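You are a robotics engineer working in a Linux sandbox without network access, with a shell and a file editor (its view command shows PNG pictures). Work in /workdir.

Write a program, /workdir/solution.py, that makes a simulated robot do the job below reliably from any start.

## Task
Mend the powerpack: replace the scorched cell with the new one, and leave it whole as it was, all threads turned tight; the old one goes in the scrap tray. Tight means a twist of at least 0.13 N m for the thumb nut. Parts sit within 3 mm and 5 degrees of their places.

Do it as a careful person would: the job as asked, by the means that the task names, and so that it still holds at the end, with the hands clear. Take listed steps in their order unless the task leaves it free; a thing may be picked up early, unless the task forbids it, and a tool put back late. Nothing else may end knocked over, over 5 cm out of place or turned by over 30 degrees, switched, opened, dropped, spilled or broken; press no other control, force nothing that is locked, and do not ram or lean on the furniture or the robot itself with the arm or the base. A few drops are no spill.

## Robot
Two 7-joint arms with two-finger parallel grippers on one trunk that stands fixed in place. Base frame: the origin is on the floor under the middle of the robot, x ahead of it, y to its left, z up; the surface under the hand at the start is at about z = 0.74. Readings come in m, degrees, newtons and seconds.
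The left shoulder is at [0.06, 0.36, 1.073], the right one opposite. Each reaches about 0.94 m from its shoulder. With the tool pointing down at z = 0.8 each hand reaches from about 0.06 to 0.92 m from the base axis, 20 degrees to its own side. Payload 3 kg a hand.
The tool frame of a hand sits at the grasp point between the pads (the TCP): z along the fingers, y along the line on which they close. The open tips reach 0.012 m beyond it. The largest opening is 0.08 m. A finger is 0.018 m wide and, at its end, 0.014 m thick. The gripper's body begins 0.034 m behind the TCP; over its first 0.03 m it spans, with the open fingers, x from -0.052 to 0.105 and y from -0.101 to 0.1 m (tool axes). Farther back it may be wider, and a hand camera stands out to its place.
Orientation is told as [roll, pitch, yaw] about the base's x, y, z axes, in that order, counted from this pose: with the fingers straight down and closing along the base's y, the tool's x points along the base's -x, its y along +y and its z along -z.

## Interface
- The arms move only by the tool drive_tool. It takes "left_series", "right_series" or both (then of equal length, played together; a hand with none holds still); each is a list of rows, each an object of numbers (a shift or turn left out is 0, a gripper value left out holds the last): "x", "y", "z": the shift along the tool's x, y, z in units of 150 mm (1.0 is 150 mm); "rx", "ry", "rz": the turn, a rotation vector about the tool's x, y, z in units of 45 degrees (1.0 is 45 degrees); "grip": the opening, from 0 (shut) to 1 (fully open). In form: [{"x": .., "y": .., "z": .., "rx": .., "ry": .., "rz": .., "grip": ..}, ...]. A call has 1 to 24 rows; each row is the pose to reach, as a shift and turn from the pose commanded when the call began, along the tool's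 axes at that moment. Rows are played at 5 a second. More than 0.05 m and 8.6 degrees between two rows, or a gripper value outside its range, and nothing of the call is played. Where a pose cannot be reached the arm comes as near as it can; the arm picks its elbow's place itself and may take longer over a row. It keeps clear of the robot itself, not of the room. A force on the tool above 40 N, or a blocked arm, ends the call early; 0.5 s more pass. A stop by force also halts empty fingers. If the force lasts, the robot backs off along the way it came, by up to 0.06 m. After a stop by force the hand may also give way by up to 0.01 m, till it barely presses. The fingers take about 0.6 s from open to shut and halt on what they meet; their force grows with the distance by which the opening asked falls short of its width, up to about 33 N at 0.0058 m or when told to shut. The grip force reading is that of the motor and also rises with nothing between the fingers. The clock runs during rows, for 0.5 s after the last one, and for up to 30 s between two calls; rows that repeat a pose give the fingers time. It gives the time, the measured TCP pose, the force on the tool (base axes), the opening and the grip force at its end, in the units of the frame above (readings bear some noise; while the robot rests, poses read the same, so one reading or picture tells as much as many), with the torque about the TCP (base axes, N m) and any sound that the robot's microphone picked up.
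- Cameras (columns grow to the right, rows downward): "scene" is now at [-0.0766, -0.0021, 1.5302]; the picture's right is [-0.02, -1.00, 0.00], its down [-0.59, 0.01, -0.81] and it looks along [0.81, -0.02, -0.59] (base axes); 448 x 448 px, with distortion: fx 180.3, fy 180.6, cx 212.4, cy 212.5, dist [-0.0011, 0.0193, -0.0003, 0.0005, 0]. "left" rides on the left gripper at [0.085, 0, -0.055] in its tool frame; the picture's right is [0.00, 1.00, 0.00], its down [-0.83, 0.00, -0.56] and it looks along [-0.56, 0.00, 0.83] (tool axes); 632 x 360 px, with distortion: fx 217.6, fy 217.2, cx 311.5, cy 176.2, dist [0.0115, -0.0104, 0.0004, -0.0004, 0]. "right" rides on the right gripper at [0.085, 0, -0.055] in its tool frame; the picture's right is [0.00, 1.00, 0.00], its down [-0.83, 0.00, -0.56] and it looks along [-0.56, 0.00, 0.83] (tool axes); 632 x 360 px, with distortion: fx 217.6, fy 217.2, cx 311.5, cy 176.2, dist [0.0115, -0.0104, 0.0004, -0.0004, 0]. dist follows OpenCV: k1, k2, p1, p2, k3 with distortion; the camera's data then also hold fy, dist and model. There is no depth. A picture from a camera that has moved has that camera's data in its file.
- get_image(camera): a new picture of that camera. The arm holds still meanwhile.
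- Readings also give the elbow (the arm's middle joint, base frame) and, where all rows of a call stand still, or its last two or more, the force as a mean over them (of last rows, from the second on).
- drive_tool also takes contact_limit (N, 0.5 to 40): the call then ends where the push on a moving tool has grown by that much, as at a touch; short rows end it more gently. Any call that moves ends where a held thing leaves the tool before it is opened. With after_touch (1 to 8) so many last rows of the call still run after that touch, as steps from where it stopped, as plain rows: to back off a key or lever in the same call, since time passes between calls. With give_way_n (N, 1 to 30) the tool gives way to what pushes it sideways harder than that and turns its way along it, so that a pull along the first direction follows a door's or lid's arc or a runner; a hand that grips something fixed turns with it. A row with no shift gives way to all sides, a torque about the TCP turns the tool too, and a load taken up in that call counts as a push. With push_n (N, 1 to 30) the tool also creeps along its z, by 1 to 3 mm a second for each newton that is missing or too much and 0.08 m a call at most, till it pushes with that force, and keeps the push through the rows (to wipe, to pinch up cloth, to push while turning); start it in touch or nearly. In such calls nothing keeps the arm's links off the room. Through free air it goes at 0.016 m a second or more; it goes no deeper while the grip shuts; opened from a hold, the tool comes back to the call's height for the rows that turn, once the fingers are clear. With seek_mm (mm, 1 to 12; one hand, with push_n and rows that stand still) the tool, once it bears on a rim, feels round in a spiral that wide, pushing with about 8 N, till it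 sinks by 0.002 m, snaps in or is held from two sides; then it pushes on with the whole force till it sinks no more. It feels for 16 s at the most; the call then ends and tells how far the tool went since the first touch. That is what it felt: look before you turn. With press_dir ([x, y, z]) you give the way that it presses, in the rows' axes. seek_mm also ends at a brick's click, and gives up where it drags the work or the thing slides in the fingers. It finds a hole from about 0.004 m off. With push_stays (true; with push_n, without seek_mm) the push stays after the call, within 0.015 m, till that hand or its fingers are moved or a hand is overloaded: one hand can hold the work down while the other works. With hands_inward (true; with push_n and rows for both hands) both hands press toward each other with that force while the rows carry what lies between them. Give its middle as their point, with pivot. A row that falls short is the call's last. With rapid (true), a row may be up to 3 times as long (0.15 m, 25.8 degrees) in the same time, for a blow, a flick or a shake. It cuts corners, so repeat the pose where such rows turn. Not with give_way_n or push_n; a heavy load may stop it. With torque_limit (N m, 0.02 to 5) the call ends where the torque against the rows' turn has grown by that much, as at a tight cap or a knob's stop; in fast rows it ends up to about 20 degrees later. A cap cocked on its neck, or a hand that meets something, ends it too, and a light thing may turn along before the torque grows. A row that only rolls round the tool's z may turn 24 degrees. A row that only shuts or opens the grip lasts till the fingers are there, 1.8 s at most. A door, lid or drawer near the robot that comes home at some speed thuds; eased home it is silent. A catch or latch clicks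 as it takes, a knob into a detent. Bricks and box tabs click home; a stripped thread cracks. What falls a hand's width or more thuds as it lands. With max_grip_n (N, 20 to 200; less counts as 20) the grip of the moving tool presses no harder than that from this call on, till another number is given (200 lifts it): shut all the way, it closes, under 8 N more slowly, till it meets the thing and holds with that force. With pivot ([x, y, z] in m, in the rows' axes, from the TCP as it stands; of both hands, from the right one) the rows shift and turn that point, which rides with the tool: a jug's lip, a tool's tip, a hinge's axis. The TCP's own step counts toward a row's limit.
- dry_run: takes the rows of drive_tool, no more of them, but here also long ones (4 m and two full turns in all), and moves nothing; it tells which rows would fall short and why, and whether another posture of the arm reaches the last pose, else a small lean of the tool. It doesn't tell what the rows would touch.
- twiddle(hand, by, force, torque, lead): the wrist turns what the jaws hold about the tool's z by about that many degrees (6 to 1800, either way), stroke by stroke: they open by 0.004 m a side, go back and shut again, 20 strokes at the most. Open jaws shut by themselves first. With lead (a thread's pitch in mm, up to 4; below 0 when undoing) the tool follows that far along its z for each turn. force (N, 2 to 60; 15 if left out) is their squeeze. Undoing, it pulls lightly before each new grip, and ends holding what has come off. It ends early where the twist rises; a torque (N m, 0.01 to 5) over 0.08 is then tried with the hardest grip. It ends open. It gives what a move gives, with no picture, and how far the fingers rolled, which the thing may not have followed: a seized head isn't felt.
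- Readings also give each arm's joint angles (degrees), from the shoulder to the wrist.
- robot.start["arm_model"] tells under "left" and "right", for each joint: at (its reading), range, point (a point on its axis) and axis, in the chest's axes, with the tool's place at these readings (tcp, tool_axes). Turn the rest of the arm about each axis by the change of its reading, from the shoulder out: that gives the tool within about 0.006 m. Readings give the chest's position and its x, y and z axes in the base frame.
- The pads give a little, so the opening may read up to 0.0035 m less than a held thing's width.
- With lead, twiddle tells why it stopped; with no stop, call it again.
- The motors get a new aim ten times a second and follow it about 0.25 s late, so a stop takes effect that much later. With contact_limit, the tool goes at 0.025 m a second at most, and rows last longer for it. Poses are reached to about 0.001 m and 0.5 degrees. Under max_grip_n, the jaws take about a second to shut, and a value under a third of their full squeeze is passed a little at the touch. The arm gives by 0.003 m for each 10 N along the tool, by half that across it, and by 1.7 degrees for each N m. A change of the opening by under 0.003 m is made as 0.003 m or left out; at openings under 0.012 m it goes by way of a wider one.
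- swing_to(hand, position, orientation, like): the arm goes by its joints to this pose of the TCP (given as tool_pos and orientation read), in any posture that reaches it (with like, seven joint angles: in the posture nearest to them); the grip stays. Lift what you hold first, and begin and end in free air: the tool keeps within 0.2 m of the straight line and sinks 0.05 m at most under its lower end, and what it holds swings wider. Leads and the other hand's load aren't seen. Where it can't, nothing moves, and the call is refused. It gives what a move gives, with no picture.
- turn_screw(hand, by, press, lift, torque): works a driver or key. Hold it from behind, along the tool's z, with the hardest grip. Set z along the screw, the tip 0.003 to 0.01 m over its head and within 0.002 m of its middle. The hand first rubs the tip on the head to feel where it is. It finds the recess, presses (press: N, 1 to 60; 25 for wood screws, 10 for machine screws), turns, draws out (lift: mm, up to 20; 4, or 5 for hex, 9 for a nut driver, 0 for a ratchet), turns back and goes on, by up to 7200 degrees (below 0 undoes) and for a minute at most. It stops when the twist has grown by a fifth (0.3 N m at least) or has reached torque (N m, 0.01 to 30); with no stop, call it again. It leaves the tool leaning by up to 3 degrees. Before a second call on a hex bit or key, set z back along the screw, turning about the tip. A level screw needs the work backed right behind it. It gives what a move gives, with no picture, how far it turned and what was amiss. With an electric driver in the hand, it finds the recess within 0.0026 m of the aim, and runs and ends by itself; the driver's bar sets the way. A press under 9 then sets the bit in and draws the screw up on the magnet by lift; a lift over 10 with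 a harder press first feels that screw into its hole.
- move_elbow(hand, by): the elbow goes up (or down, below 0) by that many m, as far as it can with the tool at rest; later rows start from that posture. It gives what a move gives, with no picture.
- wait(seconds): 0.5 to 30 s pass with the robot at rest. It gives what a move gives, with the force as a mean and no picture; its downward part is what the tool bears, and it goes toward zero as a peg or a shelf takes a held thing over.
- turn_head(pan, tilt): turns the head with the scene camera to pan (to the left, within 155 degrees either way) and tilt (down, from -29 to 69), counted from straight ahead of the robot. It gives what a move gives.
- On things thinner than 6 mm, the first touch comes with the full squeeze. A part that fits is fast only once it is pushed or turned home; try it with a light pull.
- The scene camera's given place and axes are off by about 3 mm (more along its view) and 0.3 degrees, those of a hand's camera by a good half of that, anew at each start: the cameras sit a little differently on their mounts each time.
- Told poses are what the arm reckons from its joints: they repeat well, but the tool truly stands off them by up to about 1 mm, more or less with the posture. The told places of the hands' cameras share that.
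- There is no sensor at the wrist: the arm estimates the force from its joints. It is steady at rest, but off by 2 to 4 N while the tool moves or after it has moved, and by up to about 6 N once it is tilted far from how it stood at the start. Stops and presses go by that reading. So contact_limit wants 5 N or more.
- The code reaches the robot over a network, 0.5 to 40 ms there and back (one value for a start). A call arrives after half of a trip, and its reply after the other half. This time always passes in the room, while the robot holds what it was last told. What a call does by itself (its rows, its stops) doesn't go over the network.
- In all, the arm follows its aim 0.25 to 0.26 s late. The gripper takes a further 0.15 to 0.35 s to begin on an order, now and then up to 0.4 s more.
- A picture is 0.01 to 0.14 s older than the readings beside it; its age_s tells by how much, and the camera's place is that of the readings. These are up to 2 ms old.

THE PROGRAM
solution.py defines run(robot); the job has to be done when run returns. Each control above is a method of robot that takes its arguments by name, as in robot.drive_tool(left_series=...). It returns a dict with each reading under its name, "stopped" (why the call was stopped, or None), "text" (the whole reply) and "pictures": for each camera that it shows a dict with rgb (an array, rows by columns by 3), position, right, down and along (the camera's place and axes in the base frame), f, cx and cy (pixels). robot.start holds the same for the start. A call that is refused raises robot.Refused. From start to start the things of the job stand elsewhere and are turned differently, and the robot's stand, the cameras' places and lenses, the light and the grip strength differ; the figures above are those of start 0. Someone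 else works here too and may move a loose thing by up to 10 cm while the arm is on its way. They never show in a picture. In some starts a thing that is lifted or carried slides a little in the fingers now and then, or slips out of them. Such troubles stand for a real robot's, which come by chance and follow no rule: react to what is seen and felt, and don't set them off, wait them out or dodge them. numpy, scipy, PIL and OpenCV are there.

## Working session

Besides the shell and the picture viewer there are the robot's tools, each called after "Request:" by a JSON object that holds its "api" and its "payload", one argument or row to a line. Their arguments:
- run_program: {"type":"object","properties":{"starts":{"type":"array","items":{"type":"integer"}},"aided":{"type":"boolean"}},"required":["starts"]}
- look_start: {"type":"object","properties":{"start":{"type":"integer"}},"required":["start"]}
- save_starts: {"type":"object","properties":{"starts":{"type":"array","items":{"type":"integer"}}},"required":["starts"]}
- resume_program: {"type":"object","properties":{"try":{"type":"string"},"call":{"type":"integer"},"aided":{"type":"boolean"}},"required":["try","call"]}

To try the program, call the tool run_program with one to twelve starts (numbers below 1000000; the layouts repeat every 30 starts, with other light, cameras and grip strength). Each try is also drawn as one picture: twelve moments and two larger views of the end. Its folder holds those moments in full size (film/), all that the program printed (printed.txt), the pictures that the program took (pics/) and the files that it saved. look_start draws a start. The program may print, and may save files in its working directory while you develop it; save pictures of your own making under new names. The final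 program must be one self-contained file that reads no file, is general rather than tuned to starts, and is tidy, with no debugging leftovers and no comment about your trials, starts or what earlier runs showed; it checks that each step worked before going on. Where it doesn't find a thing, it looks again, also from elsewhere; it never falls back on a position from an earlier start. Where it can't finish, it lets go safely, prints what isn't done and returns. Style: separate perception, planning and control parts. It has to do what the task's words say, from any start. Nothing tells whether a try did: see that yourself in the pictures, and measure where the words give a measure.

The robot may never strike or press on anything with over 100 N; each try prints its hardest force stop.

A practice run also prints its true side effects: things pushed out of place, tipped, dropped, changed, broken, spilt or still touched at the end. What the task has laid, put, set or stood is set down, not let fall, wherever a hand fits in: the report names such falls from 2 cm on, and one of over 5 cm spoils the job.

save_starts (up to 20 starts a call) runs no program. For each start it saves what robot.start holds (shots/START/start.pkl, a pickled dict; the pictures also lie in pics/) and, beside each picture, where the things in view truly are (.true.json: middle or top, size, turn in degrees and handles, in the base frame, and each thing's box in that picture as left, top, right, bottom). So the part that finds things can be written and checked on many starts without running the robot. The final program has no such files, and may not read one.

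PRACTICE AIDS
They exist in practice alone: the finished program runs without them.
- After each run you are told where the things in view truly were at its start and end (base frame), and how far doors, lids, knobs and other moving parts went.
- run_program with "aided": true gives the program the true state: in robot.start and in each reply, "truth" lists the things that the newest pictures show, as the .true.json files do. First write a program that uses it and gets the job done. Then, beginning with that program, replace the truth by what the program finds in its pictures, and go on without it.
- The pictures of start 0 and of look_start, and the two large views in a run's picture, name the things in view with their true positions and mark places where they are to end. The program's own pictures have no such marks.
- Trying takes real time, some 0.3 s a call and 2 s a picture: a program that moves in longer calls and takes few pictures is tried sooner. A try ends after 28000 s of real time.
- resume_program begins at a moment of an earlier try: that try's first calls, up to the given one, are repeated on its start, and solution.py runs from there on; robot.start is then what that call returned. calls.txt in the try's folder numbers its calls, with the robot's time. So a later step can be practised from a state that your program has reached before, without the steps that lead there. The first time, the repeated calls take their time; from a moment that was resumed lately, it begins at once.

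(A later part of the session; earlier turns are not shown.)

```bash
cd /workdir; cat src/30_plan.py src/40_control.py
```

```text
# ======================================================================== planning

SHOULDERS = {"right": (0.06, -0.36), "left": (0.06, 0.36)}
WRISTS = {"right": 90.0, "left": -90.0}
LEAST_REACH, REACH, WRIST_RANGE = 0.28, 0.77, 120.0
RESTS = {"right": at(0.35, -0.50, 1.10), "left": at(0.35, 0.58, 1.10)}
VIEWPOINTS = ([at(x, y, 1.06) for x, y in ((0.40, -0.10), (0.40, 0.20), (0.56, 0.20), (0.56, -0.10))]
              + [at(x, y, 1.06, yaw=180) for x, y in ((0.58, -0.10), (0.58, 0.15), (0.42, 0.20), (0.42, -0.10))]
              + [at(0.55, 0.20, 1.06, yaw=90), at(0.68, 0.0, 1.06, yaw=90), at(0.50, -0.30, 1.06)])
MEETING = at(0.42, 0.0, 1.0, pitch=-80.0)
CLEAR_HEIGHT = TABLE + 0.125
FULL_OPENING, FINGER_ROOM = 0.08, 0.017
LEAN = 20.0


def reaches(side, place):
    distance = apart(place, SHOULDERS[side])
    return (distance >= LEAST_REACH) & (distance <= REACH)


def turns_to(side, yaw):
    """Whether the wrist can take this yaw."""
    return abs(nearest_turn(yaw - WRISTS[side], 0, 360)) <= WRIST_RANGE


def can_take(side, pose):
    """Whether the arm can take this pose close over the table. A flat hand has to point toward the arm's shoulder."""
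    wrist = to_base(pose, [0.0, 0.0, 0.2])
    inward = apart(pose, SHOULDERS[side]) - apart(wrist, SHOULDERS[side])
    return reaches(side, pose) and reaches(side, wrist) and turns_to(side, pose[5]) and (pose[4] < 2.5 * LEAN or inward < -0.06)


def yaws_near(side, wanted):
    """Yaws that the wrist can take, the nearest to the wanted one first."""
    return sorted(WRISTS[side] + np.arange(-WRIST_RANGE, WRIST_RANGE + 1, 15.0), key=lambda yaw: abs(yaw - wanted))


def hand_points(opening):
    """Points on the hand, in its own frame: the fingers, the body, the camera with its mount, and the wrist."""
    parts = [lattice([-0.009, 0.009], [side * (opening / 2 + out) for side in ENDS for out in (0.0, thickness)], [z])
             for z, thickness in ((-0.012, 0.014), (0.008, 0.02), (0.028, 0.028))]
    across = np.linspace(-0.104, 0.104, 22)
    parts += [lattice([-0.026, -0.009, 0.009, 0.026], across, [0.03]), lattice([-0.033, 0.033], across, np.linspace(0.045, 0.125, 7))]
    parts += [lattice([x], [-0.022, -0.007, 0.007, 0.022], [z]) for x, z in (
        (-0.108, 0.07), (-0.1, 0.057), (-0.089, 0.044), (-0.078, 0.05), (-0.067, 0.057), (-0.055, 0.065), (-0.043, 0.074),
        (0.04, 0.04), (0.054, 0.04), (0.054, 0.062), (0.054, 0.084))]
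    return np.concatenate(parts + [ring(0.05, 0.12), ring(0.06, 0.16), ring(0.065, 0.2)])


def hand_over(thing, pose, yaw):
    """The hand's pose at which it holds the upright thing."""
    return at(pose[0], pose[1], pose[2] + thing.hold_at, yaw=yaw)


def leaning(pose, pitch):
    """The hand's pose, leaning so that the ends of the pads stay where they are and as high as they are."""
    tilted = at(*pose[:3], pitch=pitch, yaw=pose[5])
    tips = to_base(tilted, [[-0.009, 0.0, -0.012], [0.009, 0.0, -0.012]])
    return tilted + at(*0.005 * turned(*tilted[3:])[:2, 2], pose[2] - 0.012 - tips[:, 2].min())


def standing_up(thing, yaw):
    """The hand's pose at which it holds a fallen thing so that it can stand it up."""
    waist = to_base(thing.pose, [0.0, 0.0, thing.waist])
    return leaning(at(*waist[:2], thing.floor + Thing.hold_at, yaw=yaw), thing.leans[0])


def grips(thing, side, seat):
    """The poses at which a hand can pick the thing up, in groups, the best first: straight over it, or,
    if it has fallen over, leaning so that it can be stood up."""
    pose, groups, any_yaw = thing.pose, [], yaws_near(side, WRISTS[side])
    if thing.period:
        if 40 < tilt(pose) < 140:
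            return []
        depth = np.ptp(to_base(at(roll=pose[3]), thing.hull)[:, 2]) / 2
        spots = [at(*thing.middle + x * turned(*pose[3:])[:, 0]) + at(z=thing.hold_at - depth) for x in (0.0, 0.03, -0.03, 0.055, -0.055)]
        turns = [pose[5] - seat[5] + np.array([0, 180])]
    elif tilt(pose) < 45:
        spots, turns = [hand_over(thing, pose, 0.0)], [any_yaw]
    else:
        lying = tilt(pose) < 135
        groups = [[standing_up(thing, yaw) for yaw in ([pose[5]] if lying else any_yaw)]]
        spots = [at(*thing.middle[:2], thing.floor + Thing.hold_at)]
        turns = [pose[5] + np.array(yaws) for yaws in ([0, 180, 90, 270], [25, -25, 155, 205])] if lying else [any_yaw]
    groups += [[leaning(spot + at(yaw=yaw), pitch) for yaw in yaws] for yaws in turns for pitch in (0, LEAN, -LEAN, 2 * LEAN) for spot in spots]
    return [[grip for grip in group if can_take(side, grip)] for group in groups]


def attitudes(hand, turn):
    """The ways to set the held thing down, the best first, as poses over the origin. A round thing is
    stood up as far as the hand can lean, and left to tip the last few degrees by itself."""
    thing, axes = hand.held, turned(*hand.hold[3:])

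    def resting(pitch):
        hand_pose = hand.placing(at(pitch=pitch))
        return at(z=TABLE + hand.lowest(hand_pose) - hand_pose[2], pitch=pitch)

    if thing.period:
        pitch = 0.0 if axes[2, 2] > 0 else -180.0
        yaws = hand.aim[5] + (0.0 if axes[1, 1] > 0 else 180.0) + np.array([-90, 90] if turn else [0, -90, 90])
    else:
        most = nearest_turn(np.degrees(np.arctan2(axes[0, 2], axes[2, 2])), -90, 360) + thing.leans[1]
        pitches = [min(most, rest) for rest in (0.0, -90.0, -180.0) if axes[1, 1] > 0.95 and most > rest - 17]
        pitch = next((pitch for pitch in pitches if thing.but(pose=resting(pitch)).floor < TABLE + 0.005), -90.0)
        yaws = sorted(np.arange(0, 360, 30), key=lambda yaw: abs(nearest_turn(yaw - hand.aim[5], 0, 360)))
    return [resting(pitch) + at(yaw=yaw) for yaw in yaws]


def settled(thing, pose):
    """The pose in which the thing comes to rest on the table from this one."""
    level = at(*pose[:2], pitch=nearest_turn(0.0, pose[4], 90), yaw=pose[5])
    return level + at(z=TABLE - to_base(level, thing.hull)[:, 2].min())


def span(thing, hold):
    """The size of a thing between the fingers at this hold."""
    return np.ptp(to_base(hold, thing.hull)[:, 1])


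def opening_for(thing, hold):
    return min(span(thing, hold) + FINGER_ROOM, FULL_OPENING)


class Table:
    """A map of the table: where it was seen bare, and how high it is built up elsewhere."""

    STEP = 0.004
    XS, YS = np.arange(0.16, 0.96, STEP), np.arange(-0.6, 0.7, STEP)
    POINTS = lattice(XS, YS, [TABLE])
    MARGINS = (0.05, 0.028)

    def __init__(self, things):
        self.things = things
        self.bare = np.zeros((len(self.XS), len(self.YS)), bool)

    def note(self, view):
        self.bare |= (view.share("table", self.POINTS[:, None]) > 0.7).reshape(self.bare.shape)

    def still_free(self, view, thing, pose):
        """Whether the view shows the table bare where the thing is to lie; what is not, is noted."""
        room = ndimage.distance_transform_edt(~self._footprint(to_base(pose, thing.hull))) * self.STEP < 0.012
        taken = room & (view.share("wood", self.POINTS[:, None]) < 0.3).reshape(self.bare.shape)
        if taken.sum() < 6:
            return True
        self.bare &= ~taken
        return False

    def _cells(self, points):
        cells = np.rint((points[:, :2] - self.POINTS[0, :2]) / self.STEP)
        return np.clip(cells, 0, np.array(self.bare.shape) - 1).astype(np.int32)

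    def _footprint(self, points):
        return cv2.fillConvexPoly(np.zeros(self.bare.shape, np.uint8), cv2.convexHull(self._cells(points)[:, ::-1].copy()), 1) > 0

    def _known(self, without=()):
        heights = np.zeros(self.bare.shape)
        for thing in (thing for thing in self.things if thing.pose is not None and thing not in without):
            for hull in (to_base(thing.pose, points) for points in thing.relief):
                heights = np.maximum(heights, self._footprint(hull) * (hull[:, 2].max() - TABLE))
        return ndimage.maximum_filter(heights, 3)

    def heights(self, without=()):
        """How high things stand. What is neither bare nor known counts as the higher the broader it is."""
        strange = ~self.bare & ~ndimage.binary_dilation(self._known() > 0, iterations=2)
        strange[:np.argmax(self.bare.sum(axis=1) > 50)] = False
        guessed = np.minimum(0.015 + 1.4 * self.STEP * ndimage.distance_transform_edt(strange), 0.28) * strange
        return np.maximum(self._known(without), guessed)

    def _depth(self, heights, points):
        return max(0.0, float((heights[tuple(self._cells(points).T)] + TABLE - points[:, 2]).max()))

    def overlap(self, heights, hand_pose, opening):
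        """How deep the hand would reach into what stands on the table."""
        return self._depth(heights, to_base(hand_pose, hand_points(opening)))

    def freest(self, hand_poses, opening, without=()):
        """The first of these poses among those that leave the hand the most room."""
        heights = self.heights(without)
        return min(hand_poses, key=lambda pose: round(self.overlap(heights, pose, opening), 3))

    def grip(self, thing, sides, seat):
        """The side and the pose of the hand that gets at the thing best; None if no hand does."""
        heights = self.heights((thing,))
        maps = [ndimage.maximum_filter(heights, size) for size in (7, 3, 1)]
        for allowed, side in product((0.002, 0.009), sides):
            for group in grips(thing, side, seat):
                for built_up, pose in product(maps, group):
                    if self.overlap(built_up, pose, opening_for(thing, relative(pose, thing.pose))) < allowed:
                        return side, pose
        return None, None

    def vantage(self, thing, side, wanted):
        """The pose nearest to the wanted one at which the hand is free and its camera has the thing in sight."""
        heights, top = self.heights((thing,)), to_base(thing.pose, thing.hull)

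        def hindrance(pose):
            rays = top + np.linspace(0.1, 1.0, 19)[:, None, None] * (to_base(pose, View.EYE) - top)
            return round(self.overlap(heights, pose - at(z=0.01), FULL_OPENING), 3), round(self._depth(heights, rays.reshape(-1, 3)), 2)

        yaws = [wanted[5]] + yaws_near(side, nearest_turn(wanted[5], WRISTS[side], 360))
        return min((at(*wanted[:2], wanted[2] + up, yaw=yaw) for up in (0.0, 0.04, 0.08) for yaw in yaws if turns_to(side, yaw)), key=hindrance)

    def places(self, view, thing, near=None, radius=0.16):
        """The places at which to look for the thing: not where the view shows one that may be taken for it."""
        points = self.POINTS if near is None else self.POINTS[apart(self.POINTS, near) < radius]
        for other in (other for other in self.things if other is not thing and other.pose is not None and not other.lost):
            if not thing.period and (not other.period or isinstance(other, Pack)):
                view = view.without(to_base(other.pose, other.hull))
        return points[~np.isnan(view.share("wood", points[:, None] + (0, 0, 0.015))), :2]

    def _room(self, thing):
        """How far each place is from the nearest one that is not free for the thing."""
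        return self.STEP * ndimage.distance_transform_edt(self.bare & (self._known((thing,)) == 0))

    def lies_free(self, thing):
        return thing.floor < TABLE + 0.012 and self._room(thing)[self._footprint(to_base(thing.pose, thing.hull))].min() > 0.008

    def parking(self, hand, near, turn):
        """A free place for the held thing from which it can be picked up again: near the given one,
        and best with nothing but the bare table on the way there."""
        thing, side = hand.held, hand.side
        heights, room, ways = self.heights(), self._room(thing), attitudes(hand, turn)
        outline = np.concatenate([thing.hull, border(*np.ptp(thing.hull[:, :2], axis=0), 0.0)]) if thing.period else thing.hull
        for margin in self.MARGINS:
            points = self.POINTS[(room.ravel() > margin + thing.width / 2) & (self.POINTS[:, 0] > 0.33)][::3]
            points = points[reaches("right", points) & reaches(side, points)]
            routes = (points + share * (hand.aim[:3] - points) for share in np.linspace(0.1, 0.6, 6))
            crowding = sum(np.maximum(0.03 - room[tuple(self._cells(route).T)], 0.0) for route in routes)
            for point, way in product(points[np.argsort(apart(points, near) + crowding)], ways):
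                pose = way + at(*point[:2])
                if room[tuple(self._cells(to_base(pose, outline)).T)].min() > margin and can_take(side, hand.placing(pose)):
                    left = thing.but(pose=settled(thing, pose))
                    next_grip = [standing_up(left, pose[5])] if not thing.period and tilt(left.pose) > 45 else []
                    if all(can_take("right", grip) for grip in next_grip) and all(
                            self.overlap(heights, grip, thing.width + 2 * FINGER_ROOM) < 0.002 for grip in [hand.placing(pose), *next_grip]):
                        return pose
        return None

    def dragging(self, thing):
        """The side of the hand, its pose with the fingertips on top of the thing, and the shift
        that drags the thing toward the open table; None if no hand gets there."""
        heights, room = self.heights((thing,)), self._room(thing)
        ease = np.where(room > 0, np.minimum(room, 0.05), -0.1)
        covered = self.POINTS[self._footprint(to_base(thing.pose, thing.hull)).ravel()]
        shift = max((at(*way) for way in ring(0.09, 0.0, count=24)),
                    key=lambda way: sum(ease[tuple(self._cells(covered + share * way[:3]).T)].sum() for share in (0.2, 0.4, 0.7, 1.0)))
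        top = at(*thing.middle[:2], to_base(thing.pose, thing.hull)[:, 2].max() + 0.012)
        for side in SHOULDERS:
            poses = [leaning(top + at(yaw=yaw), pitch) for pitch in (0, LEAN, 2 * LEAN) for yaw in yaws_near(side, WRISTS[side])]
            for pose in (pose for pose in poses if can_take(side, pose) and can_take(side, pose + shift)):
                if all(self.overlap(heights, pose + share * shift, 0.0) < 0.002 for share in (0.0, 0.3, 0.6, 1.0)):
                    return side, pose, shift
        return None, None, None


# ========================================================================= control


class Mishap(Exception):
    """A step went wrong in a way that another try may mend."""


class Hand:
    """One arm. `pose` is where it reads to be and `aim` where it is reckoned to be commanded.
    `held` is the thing in its fingers and `hold` that thing's pose in the frame of the hand."""

    TO_TOOL = np.array([-1.0, 1.0, -1.0])
    ROWS, SHIFT_UNIT, TURN_UNIT = 22, 0.15, 45.0
    TOUCH, PRESS = 6.0, 6.0

    def __init__(self, robot, side):
        self.robot, self.side = robot, side
        self.mount, self.held, self.hold = np.zeros(6), None, None
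        self._read(robot.start)
        self.aim = self.pose.copy()

    def _read(self, reply):
        self.pose = at(*reply[self.side + "_tool_pos"], *reply[self.side + "_orientation"])
        self.gap, self.rolled = reply[self.side + "_finger_gap"], reply.get("fingers rolled", 0.0)
        way = self.pose[:2] - SHOULDERS[self.side]
        wound = np.degrees(np.arctan2(way[1], way[0])) - np.sign(WRISTS[self.side]) * reply[self.side + "_joint angles"][6]
        self.pose[5] = nearest_turn(self.pose[5], wound, 360)

    def _call(self, control, end=None, **arguments):
        """Runs a control of the robot that should lead to the pose `end`; gives the reason if it stopped."""
        try:
            reply = control(**arguments)
        except self.robot.Refused as refusal:
            raise Mishap(f"the robot refused a move ({refusal})") from refusal
        self._read(reply)
        self.aim = self.pose.copy() if reply["stopped"] or end is None else end.copy()
        return reply["stopped"]

    def _drive(self, poses, opening=None, **options):
        grip = {} if opening is None else {"grip": float(min(opening / FULL_OPENING, 1.0))}
        rows = {self.side + "_series": [dict(self._row(pose), **grip) for pose in poses]}
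        return self._call(self.robot.drive_tool, poses[-1], **rows, **options)

    def _row(self, pose):
        shift = to_own(self.aim, pose[:3]) * self.TO_TOOL / self.SHIFT_UNIT
        turn = Rotation.from_matrix(turned(*self.aim[3:]).T @ turned(*pose[3:])).as_rotvec(degrees=True)
        return dict(zip(("x", "y", "z", "rx", "ry", "rz"), map(float, (*shift, *(turn * self.TO_TOOL / self.TURN_UNIT)))))

    def _line(self, end, step, opening=None, **options):
        way = end - self.aim
        count = int(np.ceil(max(np.linalg.norm(way[:3]) / step, np.linalg.norm(way[3:]) / 7.5, 1e-6)))
        poses = [self.aim + way * k / count for k in range(1, count + 1)] + [end]
        for first in range(0, len(poses), self.ROWS):
            stopped = self._drive(poses[first:first + self.ROWS], opening, **options)
            if stopped:
                self.check_fingers()
                return stopped
        return None

    def move(self, pose, opening=None, step=None):
        """Goes straight through free air."""
        stopped = self._line(pose, step or (0.025 if self.held else 0.04), opening)
        if stopped or np.linalg.norm(self.pose[:3] - pose[:3]) > 0.006:
            self.aim = self.pose.copy()
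            raise Mishap(f"the {self.side} hand did not get to its place ({stopped or 'out of reach'})")
        self.aim += 0.3 * (self.pose - self.aim)

    def move_level(self, height, step=None):
        """Goes straight up or down to this height."""
        self.move(at(*self.aim[:2], height, *self.aim[3:]), step=step)

    def lowest(self, pose):
        """How far the hand and what it holds reach below the TCP."""
        points = hand_points(self.gap)
        if self.held:
            points = np.concatenate([points, to_base(self.hold, self.held.hull)])
        return pose[2] - to_base(pose, points)[:, 2].min()

    def rise(self, height=0.0):
        height = max(height, CLEAR_HEIGHT + self.lowest(self.aim))
        if self.aim[2] < height - 0.002:
            self.move_level(height)

    def travel(self, pose, opening=None):
        """Goes up, across and down, and feels its way where things may stand; a short way it goes straight."""
        pose = at(*pose[:5], nearest_turn(pose[5], WRISTS[self.side], 360))
        if apart(pose, self.aim) <= 0.012 and np.abs(pose[3:] - self.aim[3:]).max() <= 8:
            self.move(pose, opening)
            return
        height = max(pose[2], CLEAR_HEIGHT + self.lowest(pose))
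        self.rise(height)
        self.move(at(*pose[:2], max(height, self.aim[2]), *pose[3:]), opening)
        if self.aim[2] > height + 0.001:
            self.move_level(height)
        if height > pose[2] + 0.001 and self.lower(pose[2], 0.005):
            raise Mishap(f"the {self.side} hand met something on the way down")

    def settle(self, pose):
        """Goes to the pose and makes up for what the arm falls short by."""
        for _ in range(3):
            self.travel(pose)
            if np.linalg.norm(self.pose[:3] - pose[:3]) < 0.0004:
                break
            self.aim[:3] = self.pose[:3]

    def lower(self, height, step=0.002):
        """Goes straight down to the height or till it touches; gives the height of a touch, else None."""
        for _ in range(4):
            before = self.pose[2]
            if not self._line(at(*self.aim[:2], height, *self.aim[3:]), step, contact_limit=self.TOUCH):
                return None
            if before - self.pose[2] < 0.0015:
                break
        return self.pose[2]

    def drag(self, shift):
        """Goes level by the shift while the fingertips press down on what they touch."""
        down = to_own(self.aim, self.aim[:3] - (0.0, 0.0, 1.0)) * self.TO_TOOL
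        self._line(self.aim + shift, 0.005, push_n=self.PRESS, press_dir=down.tolist())
        self.aim = self.pose.copy()

    def set_opening(self, opening):
        self._drive([self.aim], opening)

    def holds(self):
        return abs(self.gap - span(self.held, at(*self.hold[:5], nearest_turn(0.0, self.hold[5], 90)))) < 0.0045

    def check_fingers(self):
        """Gives up the held thing as lost if the fingers have shut past it."""
        if self.held and not self.holds():
            thing = self.held
            thing.pose = at(*self.pose[:2], TABLE, yaw=self.pose[5] + self.hold[5])
            thing.lost = thing.strayed = True
            self.release()
            raise Mishap(f"the {thing.name} has left the fingers")

    def pinch(self, width):
        """Shuts the fingers on a part of the pack that is this wide."""
        self.set_opening(0.0)
        if abs(self.gap - width) > 0.003:
            raise Mishap("the fingers did not get hold of the pack")

    def take(self, thing, pose):
        """Shuts the fingers on the thing, which is at this pose and lines up with them."""
        self.set_opening(0.0)
        has_heading = thing.period or 45 < tilt(pose) < 135
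        pose = at(*pose[:3], nearest_turn(0.0, pose[3], 180), pose[4], nearest_turn(self.pose[5], pose[5], 90) if has_heading else self.pose[5])
        self.held, self.hold = thing, relative(at(*self.pose[:3], 0.0, *self.pose[4:]), pose)
        self.hold[1] -= to_base(self.hold, thing.hull)[:, 1].mean()
        if not self.holds():
            self.release()
            raise Mishap(f"the fingers did not get the {thing.name}")
        thing.pose = None

    def release(self):
        self.set_opening(opening_for(self.held, self.hold))
        self.held = self.hold = None

    def placing(self, pose):
        """The hand's pose that puts the held thing at this pose."""
        return compose(pose, relative(self.hold, at()))

    def twiddle(self, angle, torque):
        """Turns the nut between the fingers by the angle at most (below 0: undoes it); gives why it stopped."""
        lead = float(np.sign(angle)) * THREAD_PITCH * 1000
        return self._call(self.robot.twiddle, hand=self.side, by=angle, force=30, torque=torque, lead=lead) or ""

    def look(self):
        picture = self.robot.get_image(camera=self.side)["pictures"][self.side]
        return View(picture, self.pose, self.mount, self.gap)
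```

```bash
cd /workdir; sed -n 1,290p src/50_job.py
```

```text
# ========================================================================= the job


class Unfinished(Exception):
    """The job cannot go on."""


class Job:
    TRIES = 8
    SURE = 0.4
    SNUG, TIGHTENING, PROOF = 0.12, 0.19, 0.16
    ALL_THE_WAY, SLACK = 3600, 0.0006
    FEELING = np.concatenate([np.zeros((1, 3)), ring(0.0015, 0.0, count=6), ring(0.003, 0.0, count=8)])

    def __init__(self, robot):
        self.right, self.left = Hand(robot, "right"), Hand(robot, "left")
        self.hand = self.right
        self.pack, self.tray = Pack("powerpack"), Tray("scrap tray")
        self.lid, self.frame = Lid("lid"), Frame("frame")
        self.new, self.old = Cell("new cell"), Cell("scorched cell", scorched=True)
        self.nuts = {end: Nut("thumb nut") for end in ENDS}
        self.loose = [self.lid, self.frame, self.new, self.old, *self.nuts.values()]
        self.table = Table([self.pack, self.tray, *self.loose])
        self.home, self.lid_seat, self.frame_seat = None, at(z=LID_SEAT), at(z=FRAME_SEAT)
        self.surveyed = self.scrapped = self.swapped = self.checked = False
        self.screwed, self.tight = set(), set()

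    # ---- the steps in their order

    def to_do(self):
        """The steps that are left, as (what is to be done, how it is done), from what was last seen."""
        pack, nut = self.pack, dict(zip(ENDS, ("the first thumb nut", "the second thumb nut")))
        opening = not self.swapped or (pack.lid and not pack.frame)
        cocked = [end for end in self.screwed if pack.nuts[end] > 0.003]
        askew = apart(studs(pack.pose), studs(self.home)).max() if self.screwed else 0.0
        fallen = [thing for thing in self.loose if thing.strayed and not thing.lost and thing.pose is not None]
        steps = [
            *[(f"put the {thing.name} on a free place", partial(self.clear_away, thing), self.in_the_way(thing))
              for thing in sorted(fallen, key=lambda thing: -thing.middle[2])],
            *[(f"find the {thing.name}", partial(self.find, thing), thing.lost) for thing in (self.tray, *self.loose)],
            *[(f"take {nut[end]} off", partial(self.remove_nut, end), end in (pack.nuts if opening else cocked)) for end in ENDS],
            ("take the lid off", self.remove_lid, opening and pack.lid),
            ("take the frame off", self.remove_frame, opening and pack.frame),
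            ("put the scorched cell in the tray", self.scrap_old, not self.scrapped),
            ("put the new cell in", self.insert_new, not self.swapped),
            ("put the frame back", self.replace_frame, opening or not pack.frame),
            ("put the lid back", self.replace_lid, opening or not pack.lid),
            *[(f"screw {nut[end]} on", partial(self.replace_nut, end), end not in self.screwed) for end in ENDS],
            ("set the pack straight", self.straighten, len(self.screwed) == 2 and askew > (0.003 if len(self.tight) == 2 else 0.015)),
            *[(f"tighten {nut[end]}", partial(self.tighten_nut, end), end not in self.tight) for end in ENDS],
            ("see that the scorched cell is still in the tray", self.check_tray, not self.checked),
        ]
        return [(what, step) for what, step, needed in steps if needed]

    def work(self):
        """Looks, does the next step, and so on till none is left."""
        tries = Counter()
        while True:
            what = "see how the work stands"
            try:
                self.let_go()
                self.take_stock()
                if not self.to_do():
                    return
                what, step = self.to_do()[0]
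                if tries[what] < self.TRIES:
                    step()
            except Mishap as mishap:
                print(f"While trying to {what}: {mishap}.")
            tries[what] += 1
            if tries[what] > self.TRIES:
                raise Unfinished(f"too many tries to {what}")

    def leave(self):
        """Sets down what is still held and takes the hands clear of the work."""
        for _ in range(3):
            try:
                self.let_go()
                self.right.travel(RESTS["right"])
                return
            except (Mishap, Unfinished) as trouble:
                print(f"While clearing the hands: {trouble}.")

    def in_the_way(self, thing):
        scrapped = thing is self.old and self.tray.pose is not None and self.tray.contains(thing, thing.pose)
        return not scrapped and not self.table.lies_free(thing)

    def clear_away(self, thing):
        self.pick_up(thing, at())
        self.park()

    def remove_nut(self, end):
        """A nut that lies loose on its stud is first given its thread, or undoing it would drag the pack round."""
        hand = self.hand
        self.screwed.discard(end)
        self.tight.clear()
        self.reach_nut(end)
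        if self.pack.nuts[end] > 0.003:
            hand.twiddle(180, self.SNUG)
        if "come off" not in self.turn_nut(end, -self.ALL_THE_WAY, self.TIGHTENING + 0.02):
            raise Mishap("the nut does not come off")
        hand.take(self.nuts[end], hand.pose - at(z=Nut.hold_at))
        self.lift(0.012)
        self.park()

    def remove_lid(self):
        self.take_off(self.lid, self.lid_seat)
        self.park()

    def remove_frame(self):
        self.take_off(self.frame, self.frame_seat)
        self.park()

    def scrap_old(self):
        scorched = [socket for socket, scorched in self.pack.cells.items() if scorched]
        if len(scorched) == 1 and self.old.pose is None:
            self.take_off(self.old, at(SOCKET_X[scorched[0]], 0.0, SOCKET_FLOOR))
        elif self.old.pose is not None and not scorched:
            if self.old_in_tray():
                self.scrapped = True
                return
            self.pick(self.old)
        else:
            raise Mishap("the scorched cell cannot be told from the others")
        self.close_in(self.tray, lambda: at(*self.tray.pose[:2], 0.95, yaw=self.hand.aim[5]))
        floor = self.tray.pose + at(z=TRAY_FLOOR)
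        hand_poses = [hand_over(self.old, floor, yaw) for yaw in yaws_near(self.hand.side, self.hand.aim[5])]
        self.set_down(at(*floor[:3], yaw=self.table.freest(hand_poses, self.old.width + FINGER_ROOM, (self.tray,))[5]))
        self.scrapped = self.old_in_tray()

    def old_in_tray(self):
        self.close_in(self.old, lambda: at(*self.old.pose[:2], 0.91, yaw=self.hand.aim[5]))
        self.close_in(self.tray, lambda: at(*self.tray.pose[:2], 0.91, yaw=self.hand.aim[5]))
        return self.tray.contains(self.old, self.old.pose)

    def check_tray(self):
        self.scrapped = self.checked = self.old_in_tray()

    def insert_new(self):
        empty = [x for socket, x in enumerate(SOCKET_X) if socket not in self.pack.cells]
        if len(empty) != 1:
            raise Mishap("the empty socket cannot be told from the others")
        self.pick(self.new)
        self.seat(at(empty[0], 0.0, SOCKET_FLOOR), HOLDER_TOP + 0.006, 0.008)

    def replace_frame(self):
        if self.frame.pose is not None:
            self.pick(self.frame, self.frame_seat)
            self.seat(self.frame_seat, STUD_TOP, 0.003)
            return
        under = self.pick(self.lid, self.lid_seat) - at(z=FRAME_HEIGHT)
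        sureness, pose = recognise(self.look_beside(under, self.pack.pose), self.frame, under)
        if sureness >= self.SURE:
            self.frame.pose = pose
        else:
            self.seat_lid()

    def replace_lid(self):
        self.pick(self.lid, self.lid_seat)
        self.seat_lid()

    def seat_lid(self):
        self.seat(self.lid_seat, STUD_TOP + (0.0 if self.pack.frame else FRAME_HEIGHT), 0.003)
        self.pack.frame = frame_shows(self.look_from(compose(self.pack.pose, at(0.0, 0.12, 0.14, yaw=-90))), self.pack.pose)

    def replace_nut(self, end):
        """The lid rocks on the cells, so the first nut stays just short of it till the second is on."""
        if end in self.pack.nuts:
            self.reach_nut(end)
        else:
            self.pick(self.nuts[end])
            self.seat(at(end * STUD_X, 0.0, NUT_SEAT + THREAD_LENGTH), STUD_TOP, 0.002)
            self.hand.move_level(TABLE + NUT_SEAT + THREAD_LENGTH + Nut.hold_at)
        if -end in self.screwed:
            self.snug_nut(end)
        else:
            rise = min(self.pack.nuts.get(end, THREAD_LENGTH), THREAD_LENGTH)
            self.turn_nut(end, 360 * max(rise - self.SLACK, 0.0) / THREAD_PITCH, self.SNUG)
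        self.screwed.add(end)

    def snug_nut(self, end):
        if "torque" not in self.turn_nut(end, self.ALL_THE_WAY, self.SNUG):
            raise Mishap("the nut does not come down on the lid")

    def tighten_nut(self, end):
        """Tightening one nut also draws the other tight, so the last one is tried before it is turned."""
        self.reach_nut(end)
        if not self.tight:
            self.snug_nut(end)
            self.hand.twiddle(65, self.TIGHTENING)
        for _ in range(3):
            if "torque" in self.hand.twiddle(10, self.PROOF):
                self.tight.add(end)
                return
            self.hand.twiddle(20, self.TIGHTENING)
        raise Mishap("the nut still turns")

    def straighten(self):
        """Lifts the closed pack a little by its lid and sets it where it stood before the nuts were turned."""
        hand, grip = self.hand, at(z=LID_SEAT + Lid.hold_at)
        self.reach(compose(self.pack.pose, grip), Lid.width + FINGER_ROOM)
        try:
            hand.pinch(Lid.width)
            self.lift(0.005)
            hand.move(compose(self.home, grip) + at(z=0.005), step=0.005)
        finally:
            hand.lower(TABLE + grip[2] - 0.002)
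            hand.set_opening(Lid.width + FINGER_ROOM)

    # ---- looking

    def take_stock(self):
        """Looks what is on the pack, and finds what has left it and is not known to be elsewhere."""
        if not self.surveyed:
            self.survey()
        self.inspect()
        pack = self.pack
        self.screwed &= set(pack.nuts)
        self.tight &= self.screwed
        if not pack.lid and not pack.frame:
            self.swapped = len(pack.cells) == len(SOCKET_X) and not any(pack.cells.values())
        self.account_for(self.lid, pack.lid)
        self.account_for(self.frame, pack.frame or pack.lid or (self.frame.pose is None and self.lid_is_raised()))
        self.account_for(self.old, any(pack.cells.values()) or (not self.swapped and (pack.lid or pack.frame)))
        self.account_for(self.new, self.swapped)
        self.account_for(self.tray, False)
        for end in ENDS:
            self.account_for(self.nuts[end], end in pack.nuts)

    def lid_is_raised(self):
        """Whether the lid lies as high as it does on the frame."""
        return not self.lid.lost and tilt(self.lid.pose) < 5 and abs(self.lid.pose[2] - TABLE - FRAME_HEIGHT) < 0.003

    def account_for(self, thing, stowed):
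        """Looks for the thing unless it is stowed on the pack or under the lid, or its place is known."""
        if stowed:
            thing.pose, thing.lost = None, False
        elif thing.pose is None or thing.lost:
            thing.strayed = thing.strayed or thing is not self.tray and (thing.pose is not None or thing is not self.new)
            if self.search(thing) and thing.strayed and reaches("right", thing.pose):
                self.look_over(thing)

    def survey(self):
        self.left.travel(RESTS["left"])
        views = [self.look_from(viewpoint) for viewpoint in VIEWPOINTS[:4]]
        for thing in (self.pack, self.tray, self.new):
            sureness, pose = max((detect(view, thing, self.table.places(view, thing)) for view in views), key=lambda sight: sight[0])
            thing.pose = pose if sureness >= self.SURE else None
        if self.pack.pose is None:
            self.find(self.pack)
        self.pack.pose[5] = nearest_turn(self.pack.pose[5], 90, 180)
        self.inspect()
        self.calibrate()
        self.surveyed = True

    def calibrate(self):
        """Finds how the camera sits on the hand, from views of the pack from three sides."""
        views = [self.look_from(compose(self.pack.pose, pose)) for pose in (
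            at(0.0, 0.02, 0.23, yaw=90), at(0.0, 0.045, 0.16, yaw=90), at(0.01, 0.0, 0.185), at(0.0, -0.045, 0.16, yaw=-90))]
        fit = Fit(views, self.pack.shape, self.pack.pose, mount_free=(0.002,) * 3 + (0.2,) * 3)
        if fit.support < 0.6:
            raise Mishap("the views of the pack do not agree")
        self.pack.pose = self.home = fit.pose
        self.hand.mount += fit.mount_change
        if self.pack.lid:
            self.lid_seat = relative(fit.pose, lettered_way(views[-1], compose(fit.pose, at(z=LID_SEAT))))

    def inspect(self):
        """Looks where the pack is and what is on it. Turning a nut leaves that nut nearly in its place;
        if both have left theirs, someone has moved the pack, and it is at home where it now stands."""
        former = [pose for pose in (self.pack.pose, self.home) if pose is not None]
        view = self.close_in(self.pack, lambda: compose(self.pack.pose, at(0.0, -0.01, 0.18, yaw=-90)))
        vars(self.pack).update(vars(read_pack(view, self.pack)))
        if self.home is None or min(apart(studs(self.pack.pose), studs(pose)).min() for pose in former) > 0.015:
            self.home = self.pack.pose

    def look(self):
        hand, view = self.hand, self.hand.look()
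        if hand.held:
            view = view.without(to_base(hand.pose, to_base(hand.hold, hand.held.hull)))
        self.table.note(view)
        return view

    def look_from(self, pose):
        self.hand.travel(pose, None if self.hand.held else FULL_OPENING)
        return self.look()

    def look_beside(self, pose, toward):
        """Looks down past the held thing at this pose, from its side toward the given place."""
        hand = self.hand
```

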